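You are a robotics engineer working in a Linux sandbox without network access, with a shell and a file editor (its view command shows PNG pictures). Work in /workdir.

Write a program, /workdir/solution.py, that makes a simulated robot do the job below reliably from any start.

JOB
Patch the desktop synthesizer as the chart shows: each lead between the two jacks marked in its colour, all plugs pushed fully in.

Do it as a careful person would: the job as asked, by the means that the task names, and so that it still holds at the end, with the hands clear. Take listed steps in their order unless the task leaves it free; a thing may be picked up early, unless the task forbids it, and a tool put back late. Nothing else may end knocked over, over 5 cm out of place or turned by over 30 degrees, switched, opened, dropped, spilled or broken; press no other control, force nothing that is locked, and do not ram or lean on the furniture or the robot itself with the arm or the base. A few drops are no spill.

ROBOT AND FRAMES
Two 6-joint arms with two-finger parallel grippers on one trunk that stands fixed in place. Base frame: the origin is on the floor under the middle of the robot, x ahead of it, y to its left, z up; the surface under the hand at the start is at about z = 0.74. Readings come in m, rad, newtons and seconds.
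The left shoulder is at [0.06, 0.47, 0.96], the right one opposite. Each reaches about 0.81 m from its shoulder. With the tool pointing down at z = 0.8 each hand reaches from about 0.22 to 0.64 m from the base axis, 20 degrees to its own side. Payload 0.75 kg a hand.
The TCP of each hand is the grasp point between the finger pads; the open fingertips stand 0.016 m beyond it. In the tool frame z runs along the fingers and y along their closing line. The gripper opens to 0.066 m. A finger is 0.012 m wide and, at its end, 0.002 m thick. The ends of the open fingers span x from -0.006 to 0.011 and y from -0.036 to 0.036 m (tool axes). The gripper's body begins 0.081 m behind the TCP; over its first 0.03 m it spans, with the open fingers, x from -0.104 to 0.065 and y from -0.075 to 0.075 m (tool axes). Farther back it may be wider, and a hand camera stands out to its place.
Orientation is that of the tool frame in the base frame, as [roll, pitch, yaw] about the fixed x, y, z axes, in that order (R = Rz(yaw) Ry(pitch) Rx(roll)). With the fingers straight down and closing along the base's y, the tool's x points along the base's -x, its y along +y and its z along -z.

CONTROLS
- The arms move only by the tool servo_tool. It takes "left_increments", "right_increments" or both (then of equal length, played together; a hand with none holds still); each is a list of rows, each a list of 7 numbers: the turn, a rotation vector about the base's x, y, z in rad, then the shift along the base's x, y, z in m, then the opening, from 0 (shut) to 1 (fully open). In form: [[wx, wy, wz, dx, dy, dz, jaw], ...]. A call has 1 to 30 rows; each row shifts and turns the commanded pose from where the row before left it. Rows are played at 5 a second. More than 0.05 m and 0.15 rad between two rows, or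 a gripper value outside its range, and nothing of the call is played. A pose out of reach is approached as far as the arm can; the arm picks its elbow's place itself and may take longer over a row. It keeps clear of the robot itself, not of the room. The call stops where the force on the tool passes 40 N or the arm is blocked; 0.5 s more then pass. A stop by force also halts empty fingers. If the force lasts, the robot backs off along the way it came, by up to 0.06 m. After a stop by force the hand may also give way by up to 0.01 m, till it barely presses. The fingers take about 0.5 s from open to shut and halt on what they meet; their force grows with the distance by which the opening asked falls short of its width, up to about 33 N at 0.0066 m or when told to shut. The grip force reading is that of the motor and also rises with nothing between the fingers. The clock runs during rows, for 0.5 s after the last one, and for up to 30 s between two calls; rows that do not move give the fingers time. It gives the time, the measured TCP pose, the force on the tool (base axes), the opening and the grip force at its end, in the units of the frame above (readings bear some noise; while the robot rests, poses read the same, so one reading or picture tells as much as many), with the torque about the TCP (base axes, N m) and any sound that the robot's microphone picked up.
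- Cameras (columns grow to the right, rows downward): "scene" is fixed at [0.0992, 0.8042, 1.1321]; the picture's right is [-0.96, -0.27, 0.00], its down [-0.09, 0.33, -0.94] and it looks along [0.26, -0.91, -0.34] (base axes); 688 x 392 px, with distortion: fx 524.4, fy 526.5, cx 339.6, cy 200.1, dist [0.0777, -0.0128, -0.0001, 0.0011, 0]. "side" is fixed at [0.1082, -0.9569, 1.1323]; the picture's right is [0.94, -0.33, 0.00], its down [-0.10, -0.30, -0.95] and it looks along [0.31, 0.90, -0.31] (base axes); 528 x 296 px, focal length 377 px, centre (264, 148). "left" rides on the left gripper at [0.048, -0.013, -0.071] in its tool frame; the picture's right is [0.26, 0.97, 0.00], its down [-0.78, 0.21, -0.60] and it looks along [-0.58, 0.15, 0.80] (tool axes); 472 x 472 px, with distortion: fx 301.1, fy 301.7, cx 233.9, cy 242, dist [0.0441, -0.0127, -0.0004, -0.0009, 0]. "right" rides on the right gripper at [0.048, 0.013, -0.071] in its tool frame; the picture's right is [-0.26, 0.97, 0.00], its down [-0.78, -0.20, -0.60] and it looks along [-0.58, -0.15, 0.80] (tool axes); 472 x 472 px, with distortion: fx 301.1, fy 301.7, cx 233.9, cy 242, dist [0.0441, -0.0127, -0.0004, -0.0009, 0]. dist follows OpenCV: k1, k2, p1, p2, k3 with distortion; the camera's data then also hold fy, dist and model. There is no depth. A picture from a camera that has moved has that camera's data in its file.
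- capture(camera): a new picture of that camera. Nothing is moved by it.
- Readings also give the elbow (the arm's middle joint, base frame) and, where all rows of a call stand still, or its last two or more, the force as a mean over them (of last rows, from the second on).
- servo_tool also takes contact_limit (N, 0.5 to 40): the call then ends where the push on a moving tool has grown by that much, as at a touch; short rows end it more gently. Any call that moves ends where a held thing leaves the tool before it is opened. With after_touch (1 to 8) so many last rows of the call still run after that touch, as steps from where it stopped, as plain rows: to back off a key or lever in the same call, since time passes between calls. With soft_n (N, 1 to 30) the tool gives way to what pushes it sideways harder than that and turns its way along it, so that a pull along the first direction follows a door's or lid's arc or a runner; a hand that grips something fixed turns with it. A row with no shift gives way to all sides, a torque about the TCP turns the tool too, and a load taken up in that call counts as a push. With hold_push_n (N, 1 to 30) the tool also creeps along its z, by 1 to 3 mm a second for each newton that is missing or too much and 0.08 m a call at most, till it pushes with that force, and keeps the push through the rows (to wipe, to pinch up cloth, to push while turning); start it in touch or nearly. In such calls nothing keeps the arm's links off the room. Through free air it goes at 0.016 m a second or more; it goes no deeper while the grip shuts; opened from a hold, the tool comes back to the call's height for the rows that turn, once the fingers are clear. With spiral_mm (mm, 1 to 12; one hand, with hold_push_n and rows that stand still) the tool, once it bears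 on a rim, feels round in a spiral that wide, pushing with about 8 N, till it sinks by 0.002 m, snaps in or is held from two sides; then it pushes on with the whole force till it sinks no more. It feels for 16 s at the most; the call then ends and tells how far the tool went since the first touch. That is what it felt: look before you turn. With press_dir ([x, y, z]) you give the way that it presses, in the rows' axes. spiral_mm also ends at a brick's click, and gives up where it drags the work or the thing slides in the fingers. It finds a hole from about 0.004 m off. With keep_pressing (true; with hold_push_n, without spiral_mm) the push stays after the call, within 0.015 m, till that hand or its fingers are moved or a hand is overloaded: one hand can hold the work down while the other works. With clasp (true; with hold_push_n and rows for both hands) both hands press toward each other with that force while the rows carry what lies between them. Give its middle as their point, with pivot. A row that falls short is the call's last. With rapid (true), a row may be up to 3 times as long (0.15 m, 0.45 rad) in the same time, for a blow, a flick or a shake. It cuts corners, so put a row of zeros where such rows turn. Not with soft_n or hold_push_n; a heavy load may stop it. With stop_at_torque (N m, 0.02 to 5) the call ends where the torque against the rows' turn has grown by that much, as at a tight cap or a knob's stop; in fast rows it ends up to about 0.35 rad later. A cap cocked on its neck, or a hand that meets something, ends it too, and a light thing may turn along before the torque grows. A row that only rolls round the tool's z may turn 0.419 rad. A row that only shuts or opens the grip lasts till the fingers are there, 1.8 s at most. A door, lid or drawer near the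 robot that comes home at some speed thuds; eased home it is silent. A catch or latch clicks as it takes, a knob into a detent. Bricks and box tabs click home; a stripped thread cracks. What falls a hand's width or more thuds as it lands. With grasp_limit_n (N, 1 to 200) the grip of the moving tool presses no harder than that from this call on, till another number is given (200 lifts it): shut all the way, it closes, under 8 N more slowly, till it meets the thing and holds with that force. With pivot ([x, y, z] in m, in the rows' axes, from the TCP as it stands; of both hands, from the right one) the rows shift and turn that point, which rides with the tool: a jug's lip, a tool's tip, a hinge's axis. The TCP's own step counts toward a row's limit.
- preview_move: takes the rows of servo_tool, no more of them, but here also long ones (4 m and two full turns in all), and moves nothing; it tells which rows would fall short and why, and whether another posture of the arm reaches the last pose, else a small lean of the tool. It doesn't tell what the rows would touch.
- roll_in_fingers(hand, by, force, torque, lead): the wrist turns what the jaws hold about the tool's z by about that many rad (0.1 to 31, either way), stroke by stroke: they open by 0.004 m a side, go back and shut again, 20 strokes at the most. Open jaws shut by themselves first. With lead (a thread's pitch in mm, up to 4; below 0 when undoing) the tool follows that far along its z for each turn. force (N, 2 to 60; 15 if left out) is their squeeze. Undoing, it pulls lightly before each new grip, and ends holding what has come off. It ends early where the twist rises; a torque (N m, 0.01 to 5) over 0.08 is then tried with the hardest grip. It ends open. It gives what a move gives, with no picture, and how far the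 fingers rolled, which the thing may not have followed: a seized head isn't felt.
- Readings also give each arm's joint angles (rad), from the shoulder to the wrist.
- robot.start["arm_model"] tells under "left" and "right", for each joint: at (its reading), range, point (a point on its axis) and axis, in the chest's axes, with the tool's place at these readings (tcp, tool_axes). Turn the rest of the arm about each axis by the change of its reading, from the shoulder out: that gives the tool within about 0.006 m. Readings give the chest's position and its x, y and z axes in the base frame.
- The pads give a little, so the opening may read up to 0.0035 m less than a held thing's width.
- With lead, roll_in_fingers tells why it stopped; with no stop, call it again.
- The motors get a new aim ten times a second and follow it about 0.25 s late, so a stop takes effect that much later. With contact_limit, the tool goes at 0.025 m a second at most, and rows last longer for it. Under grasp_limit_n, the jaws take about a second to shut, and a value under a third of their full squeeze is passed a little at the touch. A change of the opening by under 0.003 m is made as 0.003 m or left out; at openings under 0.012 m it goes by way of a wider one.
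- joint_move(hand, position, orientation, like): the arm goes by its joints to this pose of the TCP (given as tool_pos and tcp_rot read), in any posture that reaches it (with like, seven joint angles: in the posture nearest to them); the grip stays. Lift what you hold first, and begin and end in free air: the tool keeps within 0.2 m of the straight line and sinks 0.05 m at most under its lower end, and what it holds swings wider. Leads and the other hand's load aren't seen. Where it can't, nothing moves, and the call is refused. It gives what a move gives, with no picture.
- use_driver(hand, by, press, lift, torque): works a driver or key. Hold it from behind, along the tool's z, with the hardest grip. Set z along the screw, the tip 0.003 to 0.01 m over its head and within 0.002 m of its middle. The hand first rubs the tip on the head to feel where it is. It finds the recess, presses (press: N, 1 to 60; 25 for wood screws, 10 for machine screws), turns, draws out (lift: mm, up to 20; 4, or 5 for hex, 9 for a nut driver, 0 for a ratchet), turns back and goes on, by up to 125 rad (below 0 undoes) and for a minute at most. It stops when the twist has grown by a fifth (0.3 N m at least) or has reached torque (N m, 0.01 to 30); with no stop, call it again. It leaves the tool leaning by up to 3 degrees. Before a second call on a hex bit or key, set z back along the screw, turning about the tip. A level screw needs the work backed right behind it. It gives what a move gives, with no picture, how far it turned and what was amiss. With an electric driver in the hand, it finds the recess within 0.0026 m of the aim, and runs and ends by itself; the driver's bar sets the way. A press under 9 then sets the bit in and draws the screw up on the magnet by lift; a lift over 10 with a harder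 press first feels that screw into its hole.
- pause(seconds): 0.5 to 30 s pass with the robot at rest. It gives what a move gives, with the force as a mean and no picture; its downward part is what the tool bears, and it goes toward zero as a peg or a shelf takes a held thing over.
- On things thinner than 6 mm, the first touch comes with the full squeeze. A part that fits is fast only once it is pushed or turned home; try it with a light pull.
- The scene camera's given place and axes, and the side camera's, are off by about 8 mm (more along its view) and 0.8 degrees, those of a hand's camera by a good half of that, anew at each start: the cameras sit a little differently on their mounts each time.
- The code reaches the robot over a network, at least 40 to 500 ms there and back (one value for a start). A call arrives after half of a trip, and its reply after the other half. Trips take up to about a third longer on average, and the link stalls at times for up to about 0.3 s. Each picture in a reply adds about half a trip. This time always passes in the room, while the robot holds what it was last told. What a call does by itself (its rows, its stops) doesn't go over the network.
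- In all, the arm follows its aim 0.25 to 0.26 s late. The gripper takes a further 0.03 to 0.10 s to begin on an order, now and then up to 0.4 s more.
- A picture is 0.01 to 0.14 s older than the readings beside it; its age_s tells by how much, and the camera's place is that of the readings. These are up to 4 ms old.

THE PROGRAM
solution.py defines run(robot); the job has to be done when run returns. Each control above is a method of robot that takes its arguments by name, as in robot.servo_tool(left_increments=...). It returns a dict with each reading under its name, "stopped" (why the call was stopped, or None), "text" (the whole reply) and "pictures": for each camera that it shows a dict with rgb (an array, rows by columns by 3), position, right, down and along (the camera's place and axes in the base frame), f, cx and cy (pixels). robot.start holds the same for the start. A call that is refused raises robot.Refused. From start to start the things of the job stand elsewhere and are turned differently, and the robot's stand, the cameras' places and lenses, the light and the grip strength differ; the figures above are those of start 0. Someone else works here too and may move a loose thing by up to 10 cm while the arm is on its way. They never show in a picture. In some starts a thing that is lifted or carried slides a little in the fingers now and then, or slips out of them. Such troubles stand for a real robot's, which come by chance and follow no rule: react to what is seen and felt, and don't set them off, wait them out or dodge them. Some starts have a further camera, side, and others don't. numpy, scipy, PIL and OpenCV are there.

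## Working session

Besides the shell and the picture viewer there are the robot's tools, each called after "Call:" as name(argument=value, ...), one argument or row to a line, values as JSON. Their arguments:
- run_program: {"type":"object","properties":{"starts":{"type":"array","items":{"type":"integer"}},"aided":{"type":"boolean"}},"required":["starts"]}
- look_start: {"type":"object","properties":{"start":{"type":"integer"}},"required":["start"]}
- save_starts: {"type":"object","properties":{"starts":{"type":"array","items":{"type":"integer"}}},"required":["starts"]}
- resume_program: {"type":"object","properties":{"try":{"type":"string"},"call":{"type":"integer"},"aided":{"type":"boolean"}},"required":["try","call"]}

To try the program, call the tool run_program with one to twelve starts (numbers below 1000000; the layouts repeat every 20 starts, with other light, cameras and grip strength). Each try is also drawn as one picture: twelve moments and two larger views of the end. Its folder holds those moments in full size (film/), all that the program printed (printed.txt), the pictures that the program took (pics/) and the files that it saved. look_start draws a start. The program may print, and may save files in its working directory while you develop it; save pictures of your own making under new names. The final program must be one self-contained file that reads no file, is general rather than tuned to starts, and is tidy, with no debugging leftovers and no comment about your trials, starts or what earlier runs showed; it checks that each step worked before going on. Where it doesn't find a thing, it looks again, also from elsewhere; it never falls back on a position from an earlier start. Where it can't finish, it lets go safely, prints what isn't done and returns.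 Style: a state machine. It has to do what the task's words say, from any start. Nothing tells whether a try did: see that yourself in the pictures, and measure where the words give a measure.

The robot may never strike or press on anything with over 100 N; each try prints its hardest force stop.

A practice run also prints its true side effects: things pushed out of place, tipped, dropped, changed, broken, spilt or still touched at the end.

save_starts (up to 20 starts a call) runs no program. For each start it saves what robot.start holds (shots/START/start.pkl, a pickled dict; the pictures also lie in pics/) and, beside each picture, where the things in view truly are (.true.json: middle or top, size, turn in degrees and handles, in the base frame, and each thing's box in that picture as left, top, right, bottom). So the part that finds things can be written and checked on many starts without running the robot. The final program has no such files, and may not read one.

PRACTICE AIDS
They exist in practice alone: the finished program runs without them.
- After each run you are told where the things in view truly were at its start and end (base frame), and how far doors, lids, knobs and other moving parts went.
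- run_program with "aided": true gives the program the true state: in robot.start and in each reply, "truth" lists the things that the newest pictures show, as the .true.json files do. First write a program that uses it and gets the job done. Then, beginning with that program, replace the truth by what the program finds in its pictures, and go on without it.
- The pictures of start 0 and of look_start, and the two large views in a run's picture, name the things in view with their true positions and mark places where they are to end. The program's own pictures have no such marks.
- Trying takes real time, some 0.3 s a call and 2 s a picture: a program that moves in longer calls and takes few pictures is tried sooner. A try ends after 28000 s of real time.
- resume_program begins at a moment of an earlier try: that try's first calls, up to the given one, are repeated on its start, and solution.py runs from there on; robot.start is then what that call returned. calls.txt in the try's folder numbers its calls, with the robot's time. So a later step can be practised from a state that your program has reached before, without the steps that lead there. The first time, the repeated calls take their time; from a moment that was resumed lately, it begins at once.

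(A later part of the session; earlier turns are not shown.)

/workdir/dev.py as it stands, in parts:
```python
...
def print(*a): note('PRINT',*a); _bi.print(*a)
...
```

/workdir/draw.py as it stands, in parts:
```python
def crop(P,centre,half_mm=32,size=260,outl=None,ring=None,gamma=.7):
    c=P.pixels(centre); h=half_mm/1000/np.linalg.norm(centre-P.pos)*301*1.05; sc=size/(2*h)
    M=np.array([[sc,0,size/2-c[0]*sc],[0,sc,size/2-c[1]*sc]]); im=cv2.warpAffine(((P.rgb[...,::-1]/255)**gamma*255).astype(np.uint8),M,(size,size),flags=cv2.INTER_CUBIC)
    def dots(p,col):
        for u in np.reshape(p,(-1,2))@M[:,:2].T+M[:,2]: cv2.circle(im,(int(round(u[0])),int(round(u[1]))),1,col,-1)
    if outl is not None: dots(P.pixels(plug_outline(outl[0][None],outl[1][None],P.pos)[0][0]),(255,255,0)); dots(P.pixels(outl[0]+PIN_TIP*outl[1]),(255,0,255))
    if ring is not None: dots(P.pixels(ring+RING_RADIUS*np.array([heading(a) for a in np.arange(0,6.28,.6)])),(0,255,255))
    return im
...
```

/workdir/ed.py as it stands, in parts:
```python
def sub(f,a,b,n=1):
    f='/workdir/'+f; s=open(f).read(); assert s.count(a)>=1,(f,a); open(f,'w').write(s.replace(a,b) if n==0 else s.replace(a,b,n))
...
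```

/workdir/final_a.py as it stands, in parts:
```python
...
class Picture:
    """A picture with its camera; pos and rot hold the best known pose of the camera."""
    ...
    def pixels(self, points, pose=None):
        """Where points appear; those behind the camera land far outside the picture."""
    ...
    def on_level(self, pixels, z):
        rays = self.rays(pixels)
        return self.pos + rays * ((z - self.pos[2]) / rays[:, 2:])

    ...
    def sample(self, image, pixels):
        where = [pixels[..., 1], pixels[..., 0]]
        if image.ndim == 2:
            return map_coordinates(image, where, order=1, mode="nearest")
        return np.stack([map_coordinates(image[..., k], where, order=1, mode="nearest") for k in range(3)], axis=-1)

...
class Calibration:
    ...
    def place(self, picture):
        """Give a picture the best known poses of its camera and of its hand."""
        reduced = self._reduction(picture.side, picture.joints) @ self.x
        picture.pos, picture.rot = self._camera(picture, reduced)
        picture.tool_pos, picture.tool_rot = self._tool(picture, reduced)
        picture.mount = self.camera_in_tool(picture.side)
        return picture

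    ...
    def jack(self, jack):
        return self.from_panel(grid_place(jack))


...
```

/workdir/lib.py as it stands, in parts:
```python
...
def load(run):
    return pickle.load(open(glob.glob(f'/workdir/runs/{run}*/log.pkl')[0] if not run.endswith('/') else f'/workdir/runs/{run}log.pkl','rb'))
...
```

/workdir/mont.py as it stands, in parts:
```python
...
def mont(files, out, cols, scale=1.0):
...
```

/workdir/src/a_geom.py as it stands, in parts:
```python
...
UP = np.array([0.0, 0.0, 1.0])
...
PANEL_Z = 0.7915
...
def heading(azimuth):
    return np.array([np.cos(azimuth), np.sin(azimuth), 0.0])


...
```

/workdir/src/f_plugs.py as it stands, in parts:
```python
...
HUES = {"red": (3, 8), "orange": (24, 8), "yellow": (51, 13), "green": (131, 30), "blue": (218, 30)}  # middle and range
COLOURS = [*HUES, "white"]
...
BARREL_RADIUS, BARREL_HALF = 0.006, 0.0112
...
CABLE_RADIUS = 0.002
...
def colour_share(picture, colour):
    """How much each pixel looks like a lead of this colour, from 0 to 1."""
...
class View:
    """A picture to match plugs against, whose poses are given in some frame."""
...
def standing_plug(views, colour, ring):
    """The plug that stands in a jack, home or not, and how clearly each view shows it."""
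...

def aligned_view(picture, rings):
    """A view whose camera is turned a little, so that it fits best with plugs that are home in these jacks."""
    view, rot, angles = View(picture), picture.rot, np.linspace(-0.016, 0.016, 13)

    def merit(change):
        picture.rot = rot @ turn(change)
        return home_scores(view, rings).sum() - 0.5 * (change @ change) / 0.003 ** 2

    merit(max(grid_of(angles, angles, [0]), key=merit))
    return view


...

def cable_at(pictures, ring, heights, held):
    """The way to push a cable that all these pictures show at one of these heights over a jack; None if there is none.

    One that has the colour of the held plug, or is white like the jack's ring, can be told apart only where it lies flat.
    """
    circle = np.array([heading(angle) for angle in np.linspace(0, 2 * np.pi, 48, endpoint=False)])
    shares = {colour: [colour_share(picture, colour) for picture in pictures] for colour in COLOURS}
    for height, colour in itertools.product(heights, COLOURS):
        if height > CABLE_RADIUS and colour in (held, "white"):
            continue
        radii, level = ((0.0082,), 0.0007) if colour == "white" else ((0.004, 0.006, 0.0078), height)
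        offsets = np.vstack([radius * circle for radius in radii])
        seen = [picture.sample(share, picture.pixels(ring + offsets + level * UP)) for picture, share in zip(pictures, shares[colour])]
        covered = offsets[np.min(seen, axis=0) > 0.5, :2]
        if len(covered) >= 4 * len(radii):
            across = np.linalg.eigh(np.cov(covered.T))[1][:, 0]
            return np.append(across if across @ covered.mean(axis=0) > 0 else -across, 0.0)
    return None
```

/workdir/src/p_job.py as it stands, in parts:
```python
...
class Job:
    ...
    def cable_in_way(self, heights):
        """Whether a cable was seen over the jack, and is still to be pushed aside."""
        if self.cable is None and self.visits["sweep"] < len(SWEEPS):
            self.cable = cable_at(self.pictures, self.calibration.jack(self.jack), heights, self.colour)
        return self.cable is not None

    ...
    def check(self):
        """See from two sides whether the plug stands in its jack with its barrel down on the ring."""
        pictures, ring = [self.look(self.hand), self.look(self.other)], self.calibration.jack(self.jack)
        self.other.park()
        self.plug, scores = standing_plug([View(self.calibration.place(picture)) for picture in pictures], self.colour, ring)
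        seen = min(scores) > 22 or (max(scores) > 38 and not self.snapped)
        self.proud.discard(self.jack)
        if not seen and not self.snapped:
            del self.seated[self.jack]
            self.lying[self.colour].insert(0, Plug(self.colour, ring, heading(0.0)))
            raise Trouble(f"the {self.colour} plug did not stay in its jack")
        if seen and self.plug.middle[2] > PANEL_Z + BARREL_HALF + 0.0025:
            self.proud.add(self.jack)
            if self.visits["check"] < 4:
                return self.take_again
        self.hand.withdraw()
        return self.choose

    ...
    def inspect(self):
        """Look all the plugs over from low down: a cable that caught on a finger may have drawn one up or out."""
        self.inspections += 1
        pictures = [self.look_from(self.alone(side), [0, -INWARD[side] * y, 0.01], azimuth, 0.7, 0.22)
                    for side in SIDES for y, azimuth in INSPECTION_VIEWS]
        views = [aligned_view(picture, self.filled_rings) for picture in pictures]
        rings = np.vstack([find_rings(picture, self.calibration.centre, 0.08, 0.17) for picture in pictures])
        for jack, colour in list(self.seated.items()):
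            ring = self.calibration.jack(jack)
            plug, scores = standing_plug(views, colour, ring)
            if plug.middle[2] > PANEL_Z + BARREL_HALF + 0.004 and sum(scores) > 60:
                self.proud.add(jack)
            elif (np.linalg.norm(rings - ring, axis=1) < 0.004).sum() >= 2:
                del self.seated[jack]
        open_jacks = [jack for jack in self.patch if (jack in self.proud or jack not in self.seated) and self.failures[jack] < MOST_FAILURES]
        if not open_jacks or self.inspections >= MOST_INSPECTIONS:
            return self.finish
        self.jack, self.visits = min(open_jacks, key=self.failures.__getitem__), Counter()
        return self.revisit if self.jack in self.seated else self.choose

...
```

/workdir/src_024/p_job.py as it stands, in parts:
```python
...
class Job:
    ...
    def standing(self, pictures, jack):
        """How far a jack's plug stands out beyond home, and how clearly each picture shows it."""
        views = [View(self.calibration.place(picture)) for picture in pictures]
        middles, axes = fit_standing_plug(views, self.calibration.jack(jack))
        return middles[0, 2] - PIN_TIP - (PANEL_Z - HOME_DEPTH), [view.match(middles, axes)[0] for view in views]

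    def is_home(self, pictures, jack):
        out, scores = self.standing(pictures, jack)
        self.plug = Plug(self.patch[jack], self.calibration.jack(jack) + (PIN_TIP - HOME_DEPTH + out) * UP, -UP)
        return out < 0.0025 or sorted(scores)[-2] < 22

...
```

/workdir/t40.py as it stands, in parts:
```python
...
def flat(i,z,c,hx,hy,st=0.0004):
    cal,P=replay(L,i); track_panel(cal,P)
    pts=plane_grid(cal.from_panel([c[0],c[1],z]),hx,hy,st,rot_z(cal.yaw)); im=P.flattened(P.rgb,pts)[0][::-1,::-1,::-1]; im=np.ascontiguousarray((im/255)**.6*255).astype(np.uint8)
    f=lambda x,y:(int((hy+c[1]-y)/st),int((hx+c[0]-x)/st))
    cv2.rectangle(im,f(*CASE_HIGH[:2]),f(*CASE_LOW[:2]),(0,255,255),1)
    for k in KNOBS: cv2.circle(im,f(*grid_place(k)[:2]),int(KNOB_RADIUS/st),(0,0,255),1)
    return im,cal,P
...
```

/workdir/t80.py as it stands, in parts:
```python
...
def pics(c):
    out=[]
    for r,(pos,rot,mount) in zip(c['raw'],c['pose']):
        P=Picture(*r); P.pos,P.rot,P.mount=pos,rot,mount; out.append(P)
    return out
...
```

```bash
cd /workdir; cat > /tmp/e.py <<'EOF'
from ed import *
s=open('src/f_plugs.py').read()
i=s.index('def cable_at(')
s=s[:i]+'''def cable_at(pictures, ring, heights, held, wary):
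    """The way to push a cable that two pictures show at one of these heights over a jack; None if there is none.

    One that has the colour of the held plug, or is white like the jack's ring, can be told apart only where it lies flat.
    A wary look goes by the first picture alone where some lead hides the place in the second.
    """
    circle = np.array([heading(angle) for angle in np.linspace(0, 2 * np.pi, 48, endpoint=False)])
    shares = {colour: [colour_share(picture, colour) for picture in pictures] for colour in COLOURS}
    distinct = [colour for colour in HUES if colour != held]
    if wary:
        any_lead = np.max([shares[colour][1] for colour in HUES], axis=0)
        shares.update({colour: [shares[colour][0], any_lead] for colour in distinct})
    for height in heights:
        for colour in distinct if height > CABLE_RADIUS else COLOURS:
            radii, level = ((0.0082,), 0.0007) if colour == "white" else ((0.004, 0.006, 0.0078), height)
            offsets = np.vstack([radius * circle for radius in radii])
            points = ring + offsets + level * UP
            seen = [picture.sample(share, picture.pixels(points)) for picture, share in zip(pictures, shares[colour])]
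            covered = offsets[np.min(seen, axis=0) > 0.5, :2]
            if len(covered) >= 4 * len(radii):
                across = np.linalg.eigh(np.cov(covered.T))[1][:, 0]
                return np.append(across if across @ covered.mean(axis=0) > 0 else -across, 0.0)
    return None
'''
s=s.replace('''def aligned_view(''','''def gap_under(picture, colour, ring):
    """Whether a close picture shows the bare ring or pin under the coloured barrel of a plug that stands in a jack."""
    azimuth = np.arctan2(*(picture.pos - ring)[1::-1])
    face = ring + BARREL_RADIUS * np.array([heading(azimuth + angle) for angle in np.linspace(-0.9, 0.9, 9)])
    low, high = (picture.pixels(face + np.outer(heights, UP)[:, None]) for heights in ((0.002, 0.0025, 0.003), (0.006, 0.007, 0.008)))
    shares = {hue: colour_share(picture, hue) for hue in HUES}
    return colour in shares and picture.sample(sum(shares.values()), low).mean() < 0.25 < 0.7 < picture.sample(shares[colour], high).mean()


def aligned_view(''').replace('''    return colour in shares and picture.sample(sum(shares.values()), low).mean() < 0.25 < 0.7 < picture.sample(shares[colour], high).mean()
''','''    bare = picture.sample(sum(shares.values()), low).mean() < 0.25
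    return bare and colour in shares and picture.sample(shares[colour], high).mean() > 0.7
''')
open('src/f_plugs.py','w').write(s)
f='src/p_job.py'
sub(f,'''            self.cable = cable_at(self.pictures, self.calibration.jack(self.jack), heights, self.colour)
''','''            wary = self.visits["sweep"] > 0 or self.jack in self.proud
            self.cable = cable_at(self.pictures, self.calibration.jack(self.jack), heights, self.colour, wary)
''')
sub(f,'''        """See from two sides whether the plug stands in its jack with its barrel down on the ring."""''','''        """See whether the plug stands in its jack with its barrel down on the ring: from close by, or else from two sides."""''')
sub(f,'''        self.plug, scores = standing_plug([View(self.calibration.place(picture)) for picture in pictures], self.colour, ring)
        seen = min(scores) > 22 or (max(scores) > 38 and not self.snapped)
''','''        views = [View(self.calibration.place(picture)) for picture in pictures]
        self.plug, scores = standing_plug(views[:1], self.colour, ring)
        if scores[0] < 38:
            self.plug, scores = standing_plug(views, self.colour, ring)
        seen = min(scores) > 22 or (max(scores) > 38 and not self.snapped)
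        if gap_under(pictures[0], self.colour, ring):
            self.plug, seen = self.plug._replace(middle=ring + (BARREL_HALF + 0.004) * UP), True
''')
sub(f,'''        del self.seated[self.jack]
        return self.draw_out
''','''        del self.seated[self.jack]
        self.visits = Counter({state: self.visits[state] for state in ("check", "recover", "let_go")})
        return self.draw_out
''')
sub(f,'BARREL_HALF + 0.004 and sum(scores) > 60','BARREL_HALF + 0.003 and sum(scores) > 60')
EOF
PYTHONPATH=. python /tmp/e.py; cat > t92.py <<'EOF'
from lib import *
import json
from t80 import cases,pics
print([(c['run'],c['i'],round(c['h'],1)) for c in cases if c['h']<5 and gap_under(pics(c)[0],c['col'],c['ring'])], sum(gap_under(pics(c)[0],c['col'],c['ring']) for c in cases if c['h']>5))
ring=np.array([0.46,0.01,PANEL_Z])
def pic(n,px):
    f=glob.glob(f'runs/035_start86/pics/{n}_*.png')[0]; raw=json.load(open(f[:-3]+'json')); raw['rgb']=cv2.imread(f)[...,::-1]; P=Picture(raw)
    P.pos=P.pos+ring-P.on_level([px],PANEL_Z)[0]; return P
for a,b,h in((pic(552,(220,121.7)),pic(553,(232.5,119.2)),[.002,.005,.008,.011]),(pic(560,(221.3,147.5)),pic(561,(233,120.4)),[.003])):
    print([cable_at([a,b],ring,h,'green',w) for w in(False,True)])
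for n,px in((577,(232.3,141.5)),(811,(233.8,135))):
    P=pic(n,px); print(gap_under(P,'green',ring)); cv2.imwrite(f'/tmp/c{n}.png',crop(P,ring,15,300,ring=ring))
mont([cv2.imread(f'/tmp/c{n}.png') for n in(577,811)],'v/a.png',2,1)
EOF
python t92.py
```

```text
[('030_start61', 108, 2.8), ('030_start66', 274, -0.2), ('032_start63', 44, 3.8), ('032_start63', 52, 2.8), ('032_start63', 66, 2.8)] 0
[None, array([ 0.4627, -0.8865,  0.    ])]
[None, array([ 0.259 , -0.9659,  0.    ])]
True
False
```

View /workdir/v/a.png

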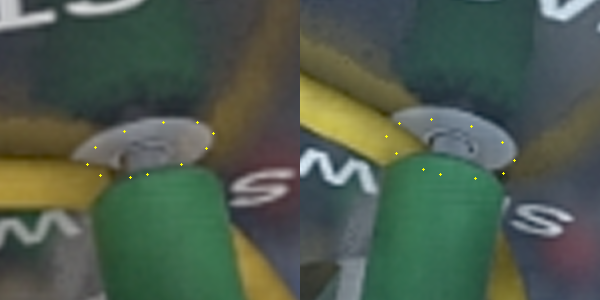

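```bash
cd /workdir; ls; wc -l src/*.py; cat mk.sh; diff -r src src_034 | head -200
```

```text
D.npy
base.py
cal.pkl
cals.pkl
dev.py
draw.py
ed.py
exp.py
exp_faults.py
exp_obs.py
final_a.py
g.py
kin.py
lib.py
mk.sh
mont.py
out.sh
pair.py
pics
recal.py
runs
shots
show.py
solution.py
src
src_024
src_026
src_028
src_029
src_030
src_034
src_v1
start0
summ.py
t1.py
t10.py
t11.py
t12.py
t13.py
t14.py
t15.py
t16.py
t17.py
t18.py
t19.py
t2.py
t20.py
t21.py
t22.py
t23.py
t24.py
t25.py
t26.py
t27.py
t28.py
t29.py
t3.py
t30.py
t31.py
t32.py
t33.py
t34.py
t35.py
t36.py
t37.py
t38.py
t39.py
t4.py
t40.py
t41.py
t42.py
t43.py
t44.py
t45.py
t46.py
t47.py
t48.py
t49.py
t5.py
t50.py
t51.py
t52.py
t53.py
t54.py
t55.py
t56.py
t57.py
t58.py
t59.py
t6.py
t60.py
t61.py
t62.py
t63.py
t64.py
t65.py
t66.py
t67.py
t68.py
t69.py
t7.py
t70.py
t71.py
t72.py
t73.py
t74.py
t75.py
t76.py
t77.py
t78.py
t79.py
t8.py
t80.py
t81.py
t82.py
t83.py
t84.py
t85.py
t86.py
t87.py
t88.py
t89.py
t9.py
t90.py
t91.py
t92.py
v
zoom.py
   155 src/a_geom.py
    90 src/b_cam.py
   145 src/c_calib.py
   148 src/d_panel.py
    72 src/e_fingers.py
   255 src/f_plugs.py
    53 src/g_chart.py
   104 src/k_room.py
   272 src/m_hand.py
   263 src/n_plan.py
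   620 src/p_job.py
  2177 total
cat src/[a-y]_*.py dev.py exp.py > solution.py
diff -r src/a_geom.py src_034/a_geom.py
8a9
> from scipy.linalg import block_diag
diff -r src/f_plugs.py src_034/f_plugs.py
53c53
<     count, _, stats, middles = cv2.connectedComponentsWithStats((thick > 4).astype(np.uint8))
---
>     count, labels, stats, middles = cv2.connectedComponentsWithStats((thick > 4).astype(np.uint8))
205,214d204
< def gap_under(picture, colour, ring):
<     """Whether a close picture shows the bare ring or pin under the coloured barrel of a plug that stands in a jack."""
<     azimuth = np.arctan2(*(picture.pos - ring)[1::-1])
<     face = ring + BARREL_RADIUS * np.array([heading(azimuth + angle) for angle in np.linspace(-0.9, 0.9, 9)])
<     low, high = (picture.pixels(face + np.outer(heights, UP)[:, None]) for heights in ((0.002, 0.0025, 0.003), (0.006, 0.007, 0.008)))
<     shares = {hue: colour_share(picture, hue) for hue in HUES}
<     bare = picture.sample(sum(shares.values()), low).mean() < 0.25
<     return bare and colour in shares and picture.sample(shares[colour], high).mean() > 0.7
< 
< 
233,234c223,224
< def cable_at(pictures, ring, heights, held, wary):
<     """The way to push a cable that two pictures show at one of these heights over a jack; None if there is none.
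---
> def cable_at(pictures, ring, heights, held):
>     """The way to push a cable that all these pictures show at one of these heights over a jack; None if there is none.
237d226
<     A wary look goes by the first picture alone where some lead hides the place in the second.
241,254c230,239
<     distinct = [colour for colour in HUES if colour != held]
<     if wary:
<         any_lead = np.max([shares[colour][1] for colour in HUES], axis=0)
<         shares.update({colour: [shares[colour][0], any_lead] for colour in distinct})
<     for height in heights:
<         for colour in distinct if height > CABLE_RADIUS else COLOURS:
<             radii, level = ((0.0082,), 0.0007) if colour == "white" else ((0.004, 0.006, 0.0078), height)
<             offsets = np.vstack([radius * circle for radius in radii])
<             points = ring + offsets + level * UP
<             seen = [picture.sample(share, picture.pixels(points)) for picture, share in zip(pictures, shares[colour])]
<             covered = offsets[np.min(seen, axis=0) > 0.5, :2]
<             if len(covered) >= 4 * len(radii):
<                 across = np.linalg.eigh(np.cov(covered.T))[1][:, 0]
<                 return np.append(across if across @ covered.mean(axis=0) > 0 else -across, 0.0)
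---
>     for height, colour in itertools.product(heights, COLOURS):
>         if height > CABLE_RADIUS and colour in (held, "white"):
>             continue
>         radii, level = ((0.0082,), 0.0007) if colour == "white" else ((0.004, 0.006, 0.0078), height)
>         offsets = np.vstack([radius * circle for radius in radii])
>         seen = [picture.sample(share, picture.pixels(ring + offsets + level * UP)) for picture, share in zip(pictures, shares[colour])]
>         covered = offsets[np.min(seen, axis=0) > 0.5, :2]
>         if len(covered) >= 4 * len(radii):
>             across = np.linalg.eigh(np.cov(covered.T))[1][:, 0]
>             return np.append(across if across @ covered.mean(axis=0) > 0 else -across, 0.0)
diff -r src/n_plan.py src_034/n_plan.py
256,257c256
<         unusual = ((angle - 1.95) / 0.35) ** 2 + ((lean - 0.75) / 0.3) ** 2 + distance / 0.08
<         views.append((watcher.strain(q) + 4 * hidden + unusual, angle, pose))
---
>         views.append((watcher.strain(q) + 4 * hidden + ((angle - 1.95) / 0.35) ** 2 + ((lean - 0.75) / 0.3) ** 2 + distance / 0.08, angle, pose))
diff -r src/p_job.py src_034/p_job.py
15,16c15
< PANEL_OFFSETS = [(0, 0.02), (0, 0.12), (0, -0.08), (-0.08, 0.02), (0.08, 0.02),
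<                  (0.08, 0.2), (-0.08, 0.2), (0.08, -0.16), (-0.08, -0.16)]
---
> PANEL_OFFSETS = [(0, 0.02), (0, 0.12), (0, -0.08), (-0.08, 0.02), (0.08, 0.02), (0.08, 0.2), (-0.08, 0.2), (0.08, -0.16), (-0.08, -0.16)]
399,400c398
<             wary = self.visits["sweep"] > 0 or self.jack in self.proud
<             self.cable = cable_at(self.pictures, self.calibration.jack(self.jack), heights, self.colour, wary)
---
>             self.cable = cable_at(self.pictures, self.calibration.jack(self.jack), heights, self.colour)
485c483
<         """See whether the plug stands in its jack with its barrel down on the ring: from close by, or else from two sides."""
---
>         """See from two sides whether the plug stands in its jack with its barrel down on the ring."""
488,491c486
<         views = [View(self.calibration.place(picture)) for picture in pictures]
<         self.plug, scores = standing_plug(views[:1], self.colour, ring)
<         if scores[0] < 38:
<             self.plug, scores = standing_plug(views, self.colour, ring)
---
>         self.plug, scores = standing_plug([View(self.calibration.place(picture)) for picture in pictures], self.colour, ring)
493,494d487
<         if gap_under(pictures[0], self.colour, ring):
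<             self.plug, seen = self.plug._replace(middle=ring + (BARREL_HALF + 0.004) * UP), True
516d508
<         self.visits = Counter({state: self.visits[state] for state in ("check", "recover", "let_go")})
529c521
<             if plug.middle[2] > PANEL_Z + BARREL_HALF + 0.003 and sum(scores) > 60:
---
>             if plug.middle[2] > PANEL_Z + BARREL_HALF + 0.004 and sum(scores) > 60:
```

```bash
cd /workdir; cat dev.py; ls runs 2>/dev/null | tail -20; cat t85.py; cat t84.py
```

```text
import pickle as _pk, traceback as _tb, time as _time, functools as _ft, builtins as _bi
np.set_printoptions(precision=4, suppress=True, linewidth=250)
_OUT=open('out.txt','w'); _CALLS=[]; _PICS=[]; _T=[0]; _STATES=[]; _TAG=['']; _BASE=[0]; _JOB=[None]
def note(*a):
    _bi.print(f'[{_BASE[0]+len(_CALLS)} p{len(_PICS)-1}]',*a,file=_OUT,flush=True)
def print(*a): note('PRINT',*a); _bi.print(*a)
def _mm(v): return (np.asarray(v)*1000).round(1)
class Spy:
    def __init__(s,r): s.r=r; s.start=r.start; s.Refused=r.Refused; s.truth=None
    def __getattr__(s,n):
        def f(**k):
            rep=getattr(s.r,n)(**k); _T[0]=rep.get('time',_T[0])
            _CALLS.append((n,k,{a:b for a,b in rep.items() if a not in('pictures','truth')})); s.last=rep
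            if n=='capture': s.raw=rep['pictures'][k['camera']]; s.truth=rep.get('truth')
            if rep.get('stopped'): note('STOP',rep['stopped'])
            ex=[l for l in rep['text'].split('\n') if not l.startswith(('left','right','chest','time','taken','stopped','stops so far'))]
            if n=='servo_tool' and ex: note('TEXT',ex)
            return rep
        return f
def _wrap(owner,name,after):
    g=globals(); old=g[name] if owner is None else getattr(owner,name)
    @_ft.wraps(old)
    def new(*a,**k):
        r=old(*a,**k)
        try: after(r,*a,**k)
        except Exception: note('DEVERR',_tb.format_exc())
        return r
    g.__setitem__(name,new) if owner is None else setattr(owner,name,new)
def _looked(p,self):
    c=self.calibration; raw=dict(self.robot.raw); raw['rgb']=np.asarray(raw['rgb'],np.uint8)
    _PICS.append(dict(raw=raw,side=self.side,joints=p.joints,opening=p.opening,x=c.x.copy(),cov=c.cov.astype(np.float32),call=_BASE[0]+len(_CALLS),truth=self.robot.truth,tag=_TAG[0],state=len(_STATES)-1))
_wrap(Hand,'look',_looked)
_LAST={}
_wrap(None,'track_panel',lambda r,c,p,*a: _LAST.__setitem__(p.side,r))
def _truth(job,colour,place):
    T=[t for t in (job.hands['left'].robot.truth or []) if t['name']==colour+' patch plug']
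    return min(T,key=lambda t:np.linalg.norm(np.array(t['centre'])-place)) if T else None
def _true(job,colour,place):
    t=_truth(job,colour,place); return '' if t is None else f"T{t['centre']} {t.get('tilt','')}"
_FITS=[]
_wrap(None,'fit_held_plug',lambda r,V,*g: _FITS.append([int(v.match(*r)[0]) for v in V[-2:]]))
def _measured(r,job,own=True,least=0):
    s=job.grip.side; rings=''.join(f"{len(_LAST[k])}{'+' if job.jack in _LAST[k] else '-'}" for k in (s,OTHER[s])); Rz=rot_z(job.way.azimuth); h=job.held; pose=job.hand.pose()
    t=_truth(job,h.colour,placed(h.middle,pose)); w=pose[1]@h.axis
    note('  meas',rings,_FITS,len(job.views),*(('tip',_mm(job.tip()@Rz),'tilt',np.degrees(w@Rz)[:2].round(1)) if own else ()),'held',round(np.degrees(swing_of(h)),1),_mm([(PAD-h.middle)@h.axis,(h.middle-PAD)@np.cross([0,1,0],h.axis),h.middle[1]]),'' if t is None else f"T{t.get('tilt')}/{np.degrees(np.arccos(-w[2])):.0f}"); _FITS.clear()
_wrap(Job,'measure',_measured)
def _desc(c,p): return f"{_mm(c.to_panel(p.middle)).round(0)} yaw{np.degrees(np.arctan2(p.axis[1],p.axis[0])):.0f} dip{np.degrees(np.arcsin(-p.axis[2])):.0f}"
def _lying(r,V,m,a):
    job=_JOB[0]
    if len(V)==1 and _TAG[0]!='pick': return
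    pass; t=_truth(job,job.colour,r[0][0])
    note('  lying',[int(v.match(*r)[0]) for v in V],_desc(job.calibration,Plug('',r[0][0],r[1][0])),'moved',_mm(r[0][0]-m),'' if t is None else f"err{_mm(r[0][0]+0.0025*r[1][0]*0-t['centre']).round(0)} Tdip{90-t.get('tilt',90)}")
_wrap(None,'fit_lying_plug',_lying)
_wrap(None,'standing_plug',lambda r,V,c,ring: note('  standing',min(JACKS,key=lambda j:np.linalg.norm(_JOB[0].calibration.jack(j)-ring)),_mm(r[0].middle[2]-PANEL_Z-BARREL_HALF),np.int32(r[1]),_true(_JOB[0],c,ring)))
_wrap(None,'aligned_view',lambda v,p,r: note('  aligned',len(p.jacks),np.int32(home_scores(v,r))))
_wrap(None,'read_chart',lambda r,*a: note('  chart',len(r)))
_wrap(None,'cable_at',lambda r,*a: r is None or note('  cable',r.round(2)))
_RES=[]
def _followed(r,h,aims,learn=1.0):
    if len(aims)==5 and np.allclose(aims[0],aims[1]): _RES.append(str(_mm(h.read_pose()[0]-forward(h.side,aims[-1])[0])))
_wrap(Hand,'follow',_followed)
_wrap(Hand,'settle',lambda r,*a: (note('  settle',*_RES),_RES.clear()))
_wrap(Hand,'set_jaw',lambda r,h,w: w==0 and note('  shut',h.side,h.opening,h.reading('ft_force')))
_wrap(None,'best_meeting',lambda m,G,T,held,*a: note('  meeting axis',(m.pose[1]@held.axis).round(2),m.grip.swing,round(np.degrees(m.roll)),G.posture(m.pose).round(1),T.posture(taking_pose(held,m.pose,m.grip,m.roll)).round(1)))
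_wrap(Calibration,'shift_panel',lambda r,c,*a: note('  PANEL shifted',c.x[:4]))
_wrap(None,'laying_place',lambda p,h,*a: p is None or note('  lay at',_desc(h.calibration,p)))
_STEPS=[]
def _stepped(r,p,d):
    pos,rot=p.hand.read_pose(); Rz=rot_z(azimuth_of(rot))
    _STEPS.append(f"{p.depth*1000:.1f}/{p.force:.0f}({(((pos-p.start[0])@Rz)[0]*1000):.1f},{(((pos-p.start[0])@Rz)[1]*1000):.1f})"+('!' if 'snap' in p.heard else ''))
_wrap(Push,'take_stock',_stepped)
def _freeze(x):
    if isinstance(x,tuple) and hasattr(x,'_fields'): return ('NT',type(x).__name__,[_freeze(v) for v in x])
    if isinstance(x,Counter): return ('CT',dict(x))
    if isinstance(x,dict): return ('D',[(_freeze(k),_freeze(v)) for k,v in x.items()])
    if isinstance(x,list): return ('L',[_freeze(v) for v in x])
    if isinstance(x,set): return ('S',[_freeze(v) for v in x])
    if isinstance(x,tuple): return ('T',[_freeze(v) for v in x])
    return ('V',x.copy() if isinstance(x,np.ndarray) else x)
def _thaw(x):
    k=x[0]
    if k=='NT': return globals()[x[1]](*[_thaw(v) for v in x[2]])
    if k=='CT': return Counter(x[1])
    if k=='D': return {_thaw(a):_thaw(b) for a,b in x[1]}
    if k in 'LTS': return dict(L=list,T=tuple,S=set)[k](_thaw(v) for v in x[1])
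    return x[1]
def _snapshot(job):
    return dict(job=_freeze({k:v for k,v in job.__dict__.items() if k not in('hands','calibration','troubles','readings','views','push','pictures','survey')}),cal=_freeze(job.calibration.__dict__),
        hands={s:_freeze({k:v for k,v in h.__dict__.items() if k not in('robot','calibration','readings')}) for s,h in job.hands.items()},
        readings={k:v for k,v in job.hands['left'].readings.items() if k not in('pictures','truth','arm_model')})
def _restore(job,S):
    job.__dict__.update(_thaw(S['job'])); job.calibration.__dict__.update(_thaw(S['cal']))
    for s,h in job.hands.items(): h.__dict__.update(_thaw(S['hands'][s]))
    job.hands['left'].readings.update(S['readings'])
    if job.plug is not None:
        for v in job.lying.values():
            for k,p in enumerate(v):
                if np.allclose(p.middle,job.plug.middle): job.plug=p
class _Halt(BaseException): pass
def _state(name):
    old=getattr(Job,name)
    @_ft.wraps(old)
    def new(job):
        _TAG[0]=name; _STATES.append(dict(name=name,call=_BASE[0]+len(_CALLS),time=_T[0],**_snapshot(job)))
        if HALT(job,name): raise _Halt
        info=''
        if name=='find': info=f"{job.patch[job.jack]} {job.jack} {job.way.side} az{job.way.azimuth:.1f} t{_T[0]:.0f}"
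        if name=='pick': info=f"{job.grip.side} at{job.grip.at} sw{job.grip.swing} tw{job.grip.twist} for {job.way.side} az{job.way.azimuth:.1f}"
        if name in('watch','line_up'): info=f"az{job.way.azimuth:.1f}"
        if name not in('plan_grip','choose'): note(f'#{len(_STATES)-1}',name,info)
        try: return old(job)
        finally:
            if _STEPS: note('  push',' '.join(_STEPS)); _STEPS.clear()
    setattr(Job,name,new)
for _n in 'survey study_chart choose find plan_grip pick lay offer take_over carry watch line_up sweep land press draw_out release check take_again inspect revisit find_panel recover let_go finish'.split():
    if hasattr(Job,_n): _state(_n)
RESUME=None
def HALT(job,name): return False
def run(robot):
    robot=Spy(robot); t0=_time.time()
    if RESUME:
        L=_pk.load(open(f'/workdir/runs/{RESUME[0]}/states.pkl','rb')); S=L['states'][RESUME[1]]; robot.start=L['start']; _BASE[0]=S['call']
    job=_JOB[0]=Job(robot)
    if RESUME: _restore(job,S); job.survey=getattr(job,RESUME[2] if len(RESUME)>2 else S['name'])
    try: job.run()
    except _Halt: note('HALT')
    except Exception: note(_tb.format_exc()); _bi.print(_tb.format_exc())
    note('END',len(job.seated),'t',_T[0],'real',round(_time.time()-t0))
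    _pk.dump(dict(start=robot.start,states=_STATES),open('states.pkl','wb'))
    _pk.dump(dict(start=robot.start,calls=_CALLS,pics=_PICS,states=_STATES,mounts=job.calibration.mounts),open('log.pkl','wb'))
030_start78
031_start61
032_start63
033_start63
034_start63
035_start80
035_start81
035_start82
035_start83
035_start84
035_start85
035_start86
035_start87
035_start88
035_start89
035_start90
035_start91
r017_start0
r017_start11
r017_start2
import sys,glob,cv2,numpy as np,os
run=sys.argv[1]; cols=int(sys.argv[2]); sc=float(sys.argv[3]); box=eval(sys.argv[4]); ims=[]
for n in sys.argv[5:]:
    f=glob.glob(f'runs/{run}/pics/{int(n):03d}_*.png')[0]; im=cv2.imread(f)[box[1]:box[3],box[0]:box[2]]; im=((im/255)**0.7*255).astype(np.uint8); im=cv2.resize(im,None,fx=sc,fy=sc,interpolation=cv2.INTER_AREA if sc<1 else cv2.INTER_CUBIC); cv2.putText(im,os.path.basename(f)[:-4],(3,im.shape[0]-6),0,.5,(255,0,255),2); ims.append(im)
while len(ims)%cols: ims.append(ims[0]*0)
cv2.imwrite('v/a.png',np.vstack([np.hstack(ims[i:i+cols]) for i in range(0,len(ims),cols)]))
import sys,glob,cv2,numpy as np,os
run=sys.argv[1]; t0,t1=float(sys.argv[2]),float(sys.argv[3]); cols=int(sys.argv[4]); sc=float(sys.argv[5]); step=int(sys.argv[6]) if len(sys.argv)>6 else 1
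T={int(l.split()[0]):float(l.split()[1]) for l in open(f'runs/{run}/calls.txt')}
ims=[]
for f in sorted(glob.glob(f'runs/{run}/pics/*.png')):
    n=int(os.path.basename(f).split('_')[0])
    if n and t0<=T.get(n,T.get(n-1,0))<=t1:
        im=cv2.imread(f); im=((im/255)**0.8*255).astype(np.uint8); im=cv2.resize(im,None,fx=sc,fy=sc,interpolation=cv2.INTER_AREA if sc<1 else cv2.INTER_CUBIC); cv2.putText(im,f"{os.path.basename(f)[:-4]} {T.get(n,0):.0f}",(3,im.shape[0]-6),0,.5,(255,0,255),2); ims.append(im)
ims=ims[::step]
while len(ims)%cols: ims.append(ims[0]*0)
cv2.imwrite('v/a.png',np.vstack([np.hstack(ims[i:i+cols]) for i in range(0,len(ims),cols)])); print(len(ims))
```

```bash
cd /workdir; cat src/p_job.py | head -330
```

```text
# --------------------------------------------------------------------------
# The job
# --------------------------------------------------------------------------

CLEARANCE = 0.006                       # of each finger from a lying plug: little, so that no cable is caught with it
HOVER = 0.003                           # height of the pin's tip over the jack while it is lined up
# Where to aim, ahead of the hand and to its left, when a pin that seems well aimed misses the hole.
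NUDGES = [(0, 0, 0), (-0.001, 0, 0), (0.001, 0, 0), (0, 0.001, 0), (0, -0.001, 0)]
# From where to where the pin goes to push a cable off a jack: ever farther if it springs back, and the other way too.
SHORTEST_SWEEP = 0.024
SWEEPS = [(-0.008, SHORTEST_SWEEP), (-0.008, 0.055), (0.016, -0.055), (-0.008, 0.07), (0.016, -0.07)]
# Where the synthesizer is looked for, from where it is expected: ahead, and outward on the side of the hand that looks.
PANEL_OFFSETS = [(0, 0.02), (0, 0.12), (0, -0.08), (-0.08, 0.02), (0.08, 0.02),
                 (0.08, 0.2), (-0.08, 0.2), (0.08, -0.16), (-0.08, -0.16)]
# Places round the synthesizer, in the panel's frame, where a plug is looked for.
SEARCH_PLACES = [(x, sign * y) for sign in (-1, 1)
                 for x, y in ((-0.12, 0.28), (-0.13, 0.09), (0.0, 0.27), (0.0, 0.08), (0.1, 0.28), (-0.05, 0.42), (0.1, 0.1))]
# The azimuth, lean and distance from which they are looked at, search after search.
SEARCH_VIEWS = [(0.1, -0.3, 0.23), (0.5, -0.1, 0.22), (-0.3, -0.45, 0.25)]
CLEAR = 48                              # so many points of a lying plug's outline show when it is seen well
# From how far out along the panel, and with what azimuth, each hand looks the plugs over at the end.
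INSPECTION_VIEWS = [(0.09, 0.0), (0.05, 0.65), (-0.04, 0.4)]
MOST_VISITS, MOST_FAILURES, MOST_INSPECTIONS, MOST_EMERGENCIES, MOST_HOLD_UPS = 14, 5, 4, 3, 8
TIME_ALLOWED = 7200


def mounts_of(readings):
    """Each hand camera's pose in its tool's frame, as the robot states it."""
    mounts = {}
    for side in SIDES:
        picture = Picture(readings["pictures"][side])
        rot = Rotation.from_euler("xyz", readings[f"{side}_tcp_rot"]).as_matrix()
        mounts[side] = rot.T @ (picture.pos - readings[f"{side}_tool_pos"]), rot.T @ picture.rot
    return mounts


class Job:
    """A state machine: each state is a method that does one step, checks it and gives the next state."""

    def __init__(self, robot):
        self.troubles = (Trouble, robot.Refused)
        self.readings = dict(robot.start)
        self.calibration = Calibration(mounts_of(self.readings))
        self.hands = {side: Hand(robot, side, self.calibration, self.readings) for side in SIDES}
        self.patch = {}                                     # jack -> colour, from the chart
        self.seated = {}                                    # jack -> colour, once the plug is home
        self.proud = set()                                  # jacks whose plug would not go all the way in
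        self.lying = {colour: [] for colour in COLOURS}     # the free plugs, as last seen
        self.doubted = []                                   # places where a closer look showed no plug
        self.visits = Counter()                             # to each state, since a jack was last chosen
        self.failures = Counter()                           # at each jack
        self.inspections = self.emergencies = 0
        self.jack = self.way = None                         # the task at hand
        self.plug = self.grip = self.meeting = None         # the plug to take, how, and where to pass it on
        self.held = None                                    # the plug in the fingers, in tool axes
        self.views = []                                     # what is seen of it since it last shifted
        self.pictures = ()                                  # the last ones of it, by either hand
        self.swing_seen = None                              # its swing, if that was seen from close by
        self.watches = []                                   # poses left from which to watch it go in
        self.aim = self.push = None                         # where its tip is aimed, from the jack; its way down
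        self.cable = None                                   # the way to push a cable that its barrel would pinch
        self.snapped = False                                # whether it was heard to snap in

    def run(self):
        state = self.survey
        while state is not None:
            self.visits[state.__name__] += 1
            try:
                if self.visits[state.__name__] > MOST_VISITS:
                    raise Trouble(f"the step {state.__name__} gets no further")
                state = state()
            except self.troubles as trouble:
                print(f"Trouble: {trouble}")
                state = self.recover if self.visits["recover"] < 4 else self.let_go if not self.visits["let_go"] else None
        self.report()

    @property
    def hand(self):
        return self.hands[self.grip.side]

    @property
    def other(self):
        return self.hands[OTHER[self.grip.side]]

    @property
    def colour(self):
        return self.patch[self.jack]

    @property
    def filled_rings(self):
        return [self.calibration.jack(jack) for jack in self.seated]

    def alone(self, side):
        """The hand of this side, with the other one out of its way."""
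        self.hands[OTHER[side]].park()
        return self.hands[side]

    def look(self, hand):
        picture = hand.look()
        picture.jacks = track_panel(self.calibration, picture, self.seated)
        return picture

    def look_from(self, hand, local, azimuth, lean, distance, row=130):
        """A picture of a place in the panel's frame; the azimuth counts toward the robot's middle."""
        hand.jaw = FULL_OPENING
        hand.travel(hand.view_of(self.calibration.from_panel(local), azimuth * INWARD[hand.side], lean, distance, row), pace=0.04)
        return self.look(hand)

    # ---- getting to know the place ----

    def survey(self):
        for side in SIDES:
            hand = self.alone(side)
            outward = -INWARD[side]
            for x, y in PANEL_OFFSETS:
                target = self.calibration.from_panel([x, outward * y, 0])
                hand.travel(hand.view_of(target, -0.26 * outward, 0.1, 0.3, 150), pace=0.04)
                if len(locate_panel(self.calibration, hand.look())) >= 5:
                    break
            else:
                raise Trouble("the synthesizer was not found")
            self.look_from(hand, [0, 0.05 * outward, 0], -0.3, 0.55, 0.24, 100)
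            self.look_from(hand, [-0.03, 0.15 * outward, 0], 0.0, -0.45, 0.2, 150)
            picture = self.look_from(hand, [-0.115, 0.28 * outward, LYING_Z - PANEL_Z], 0.0, -0.5, 0.2, 120)
            measure_fingers(self.calibration, picture)
            for colour in COLOURS:
                self.lying[colour] = (self.plugs_in(picture, colour, 42) or self.lying[colour])[:2]
        return self.study_chart

    def study_chart(self):
        nearer = "left" if self.calibration.centre[1] > 0 else "right"
        marks = {}
        for lean, distance, row in ((0.6, 0.38, 90), (0.5, 0.36, 75), (0.75, 0.38, 155), (0.8, 0.33, 110)):
            for side in (nearer, OTHER[nearer]):
                marks.update(read_chart(self.calibration, self.look_from(self.alone(side), CHART_MIDDLE, 0.1, lean, distance, row)))
                if Counter(marks.values()) == Counter(2 * COLOURS):
                    self.patch = marks
                    return self.choose
        raise Trouble("the chart could not be read")

    # ---- finding and taking a plug ----

    def ways_for(self, jack, side):
        return ways_in(self.hands[side], jack, held_with(Grip(side, ON_BARREL, SWING, 0.0)))

    def cost_of(self, way):
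        return way.cost + sum(way.blockers[jack] for jack in self.seated if jack != self.jack)

    def choose(self):
        if self.readings["time"] > TIME_ALLOWED or sum(hand.hold_ups for hand in self.hands.values()) > MOST_HOLD_UPS:
            return self.finish
        fetching = {(colour, side): min((cost for plug in plugs for cost, _ in grip_choices(self.hands, plug, side, self.seated)),
                                        default=3 * PASSING_COST)
                    for colour, plugs in self.lying.items() for side in SIDES}
        ways = {jack: [way._replace(cost=way.cost + fetching[colour, side]) for side in SIDES for way in self.ways_for(jack, side)]
                for jack, colour in self.patch.items() if jack not in self.seated and self.failures[jack] < MOST_FAILURES}
        ways = {jack: ways[jack] for jack in ways if ways[jack]}
        if not ways:
            return self.inspect
        self.jack = next_jack(self.calibration, ways, self.patch, self.seated, self.lying)
        self.way = min(ways[self.jack], key=self.cost_of)
        self.visits, self.doubted, self.cable = Counter(), [], None
        return self.find

    def plugs_in(self, picture, colour, least):
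        """The free plugs of a colour that a picture shows at least this clearly, the clearest first."""
        calibration, view = self.calibration, View(picture)
        near = picture.on_level([picture.centre - [0, 90]], LYING_Z)[0]
        standing = [calibration.jack(jack) + height * UP for jack in self.seated if self.seated[jack] == colour
                    for height in (-0.01, 0.0, 0.01, 0.02)]
        found = []
        for floor in (MAT_Z, PANEL_Z):
            for likeness, middle, axis in find_lying_plugs(picture, colour, near, 0.2, floor + BARREL_RADIUS):
                sight = unit(middle - picture.pos)
                if (likeness > 0.65 and floor_under(calibration, middle) == floor and on_desk(calibration, middle)
                        and all(np.linalg.norm(np.cross(point - picture.pos, sight)) > 0.008 for point in standing)):
                    clearness, plug = self.fitted([view], Plug(colour, middle, axis))
                    found.append((likeness * clearness, plug))
        return [plug for clearness, plug in sorted(found, key=lambda entry: -entry[0]) if clearness > least]

    @staticmethod
    def fitted(views, plug):
        """How clearly these views show a lying plug's outline, and the plug's pose by that outline."""
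        middles, axes = fit_lying_plug(views, plug.middle, plug.axis)
        scores = [view.match(middles, axes)[0] for view in views]
        return max(scores[0] - 10, np.mean(scores)), Plug(plug.colour, middles[0], axes[0])

    def find(self):
        known = [self.calibration.to_panel(plug.middle)[:2] for plug in self.lying[self.colour]]
        start = known[0] if known else grid_place(self.jack)[:2]
        fits = []
        for place in known + sorted(SEARCH_PLACES, key=lambda place: np.linalg.norm(start - place)):
            fits = sorted(fits + self.search(place), key=lambda fit: -fit[0])
            if fits and fits[0][0] > CLEAR:
                break
        least = CLEAR if fits and fits[0][0] > CLEAR else CLEAR - 3 * self.failures[self.jack]
        self.lying[self.colour] = [plug for clearness, plug in fits if clearness > least][:2]
        if not self.lying[self.colour]:
            raise Trouble(f"no free {self.colour} plug was found")
        return self.plan_grip

    def search(self, place):
        """Look for free plugs round a place in the panel's frame, from two sides: (clearness, plug)."""
        calibration, failures, local = self.calibration, self.failures[self.jack], [*place, LYING_Z - PANEL_Z]
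        y = calibration.from_panel(local)[1]
        hand = self.alone(self.way.side if abs(y) < 0.15 else "left" if y > 0 else "right")
        pictures = [self.look_from(hand, local, *SEARCH_VIEWS[failures % len(SEARCH_VIEWS)])]
        plugs = self.plugs_in(pictures[0], self.colour, 32 - 2 * failures)[:3]
        pose = orbit_pose(hand, plugs[0], self.seated) if plugs else None
        if pose is not None:
            hand.move(pose, pace=0.03)
            pictures.append(self.look(hand))
        views = [View(calibration.place(picture)) for picture in pictures]
        return [(clearness - 10 * sum(np.linalg.norm(plug.middle - other) < 0.02 for other in self.doubted), plug)
                for clearness, plug in (self.fitted(views, plug) for plug in plugs)]

    def plan_grip(self):
        ring, options = self.calibration.jack(self.jack), []
        for side in SIDES:
            way = min(self.ways_for(self.jack, side), key=self.cost_of, default=None)
            for plug in self.lying[self.colour] if way else []:
                options += [(self.cost_of(way) + cost + np.linalg.norm(plug.middle - ring) / 0.03, way, plug, grip)
                            for cost, grip in grip_choices(self.hands, plug, side, self.seated)]
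        if not options:
            raise Trouble(f"the {self.colour} plug can't be gripped where it lies")
        _, self.way, self.plug, self.grip = min(options, key=lambda option: option[0])
        return self.pick

    def sight_plug(self, hand, plug):
        """Look again at a lying plug from close by; None if it is no longer there."""
        picture = hand.look()
        measure_fingers(self.calibration, picture)
        seen = [middle for _, middle, _ in find_lying_plugs(picture, plug.colour, plug.middle, 0.055, plug.middle[2])]
        near = [middle for middle in seen if np.linalg.norm(middle - plug.middle) < 0.012]
        fits = [self.fitted([View(picture)], plug._replace(middle=middle)) for middle in [plug.middle] + near]
        clearness, found = max(fits, key=lambda fit: fit[0])
        return found if clearness > CLEAR - 3 - 3 * self.failures[self.jack] and found.axis @ plug.axis > 0.95 else None

    def pick(self):
        hand, calibration = self.alone(self.grip.side), self.calibration
        hand.jaw = PICK_OPENING
        hand.travel(shifted(pick_pose(calibration, self.plug, self.grip), 0.03 * UP))
        plug = self.sight_plug(hand, self.plug)
        if plug is None:
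            self.doubted.append(self.plug.middle)
            hand.setbacks.append(hand.joints)
            return self.find
        hand.jaw, pose = gripped_width(self.grip) + 2 * CLEARANCE, pick_pose(calibration, plug, self.grip)
        hand.settle(shifted(pose, 0.012 * UP), 0.004)
        off = hand.settle(pose, 0.0017)
        if np.linalg.norm(off) > 0.0045:
            raise Trouble(f"the fingers did not get round the {self.colour} plug")
        if hand.reading("ft_force")[2] > BEARING_FORCE / 2:
            hand.rise(0.001)
        self.take(self.grip)
        self.lying[self.colour] = [other for other in self.lying[self.colour] if np.linalg.norm(other.middle - self.plug.middle) > 0.011]
        hand.rise(0.025)
        return self.next_with_plug()

    def take(self, grip):
        hand = self.hands[grip.side]
        hand.set_jaw(0.0)
        if not hand.holds(gripped_width(grip)):
            raise Trouble(f"the {self.colour} plug was missed")
        self.grip, self.held, self.views, self.swing_seen = grip, held_with(grip, self.colour), [], None

    def check_hold(self):
        if not self.hand.holds(gripped_width(self.grip)):
            raise Trouble(f"the {self.colour} plug slipped out")

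    def next_with_plug(self):
        self.check_hold()
        return self.carry if is_ready(self.grip, self.way.side) else self.offer if is_passed(self.grip, self.way.side) else self.lay

    def anchor(self):
        """The place of the other end of the lead at hand."""
        ends = [self.calibration.jack(jack) for jack in self.seated if self.seated[jack] == self.colour]
        return (ends + [plug.middle for plug in self.lying[self.colour]] + [self.plug.middle])[0]

    def lay(self):
        hand = self.alone(self.grip.side)
        grip = self.grip._replace(at=(PAD - self.held.middle) @ self.held.axis, swing=swing_of(self.held), twist=0.0)
        avoid = [self.plug.middle] + [plug.middle - back * plug.axis for plugs in self.lying.values() for plug in plugs
                                      for back in (0.0, 0.08, 0.16)]
        laid = laying_place(hand, grip, self.colour, self.anchor(), self.seated, avoid)
        if laid is None:
            return self.offer
        pose = shifted(pick_pose(self.calibration, laid, grip), 0.002 * UP)
        hand.travel(shifted(pose, 0.025 * UP), pace=0.025)
        hand.settle(shifted(pose, 0.008 * UP), 0.004)
        hand.settle(pose, 0.01)
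        hand.set_jaw(PICK_OPENING)
        self.held = None
        self.lying[self.colour] = [laid] + self.lying[self.colour][:1]
        hand.rise(0.025)
        return self.find_panel if self.visits["recover"] else self.find

    # ---- passing it from hand to hand ----

    def offer(self):
        self.alone(self.grip.side)
        self.meeting = best_meeting(self.hand, self.other, self.held, self.grip, self.anchor())
        self.hand.travel(self.meeting.pose, pace=0.025)
        self.check_hold()
        return self.take_over

    def take_over(self):
        giver, taker, (_, grip, roll) = self.hand, self.other, self.meeting

        def target():
            return taking_pose(self.held, giver.pose(), grip, roll)

        taker.jaw = FULL_OPENING
        taker.travel(drawn_back(target(), 3 * STAND_OFF))
        taker.jaw = PICK_OPENING
        for distance in (1.6 * STAND_OFF, STAND_OFF):
            taker.move(drawn_back(target(), distance), pace=0.012)
            self.views = []
            seen = self.measure(own=False, least=38)
            if not seen or taker.posture(target()) is None or taking_gaps(self.held, grip, roll)[1] < 0.015:
                if self.visits["take_over"] > 4:
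                    raise Trouble(f"the {self.colour} plug could not be taken from the {giver.side} hand")
                taker.setbacks.append(taker.joints)
                taker.back_off(STAND_OFF)
                return self.offer
        taker.jaw, pose = RELEASE_OPENING, target()
        taker.settle(drawn_back(pose, 0.016), 0.003, -pose[1][:, 2])
        if np.linalg.norm(taker.settle(pose, 0.0017, -pose[1][:, 2])) > 0.004:
```

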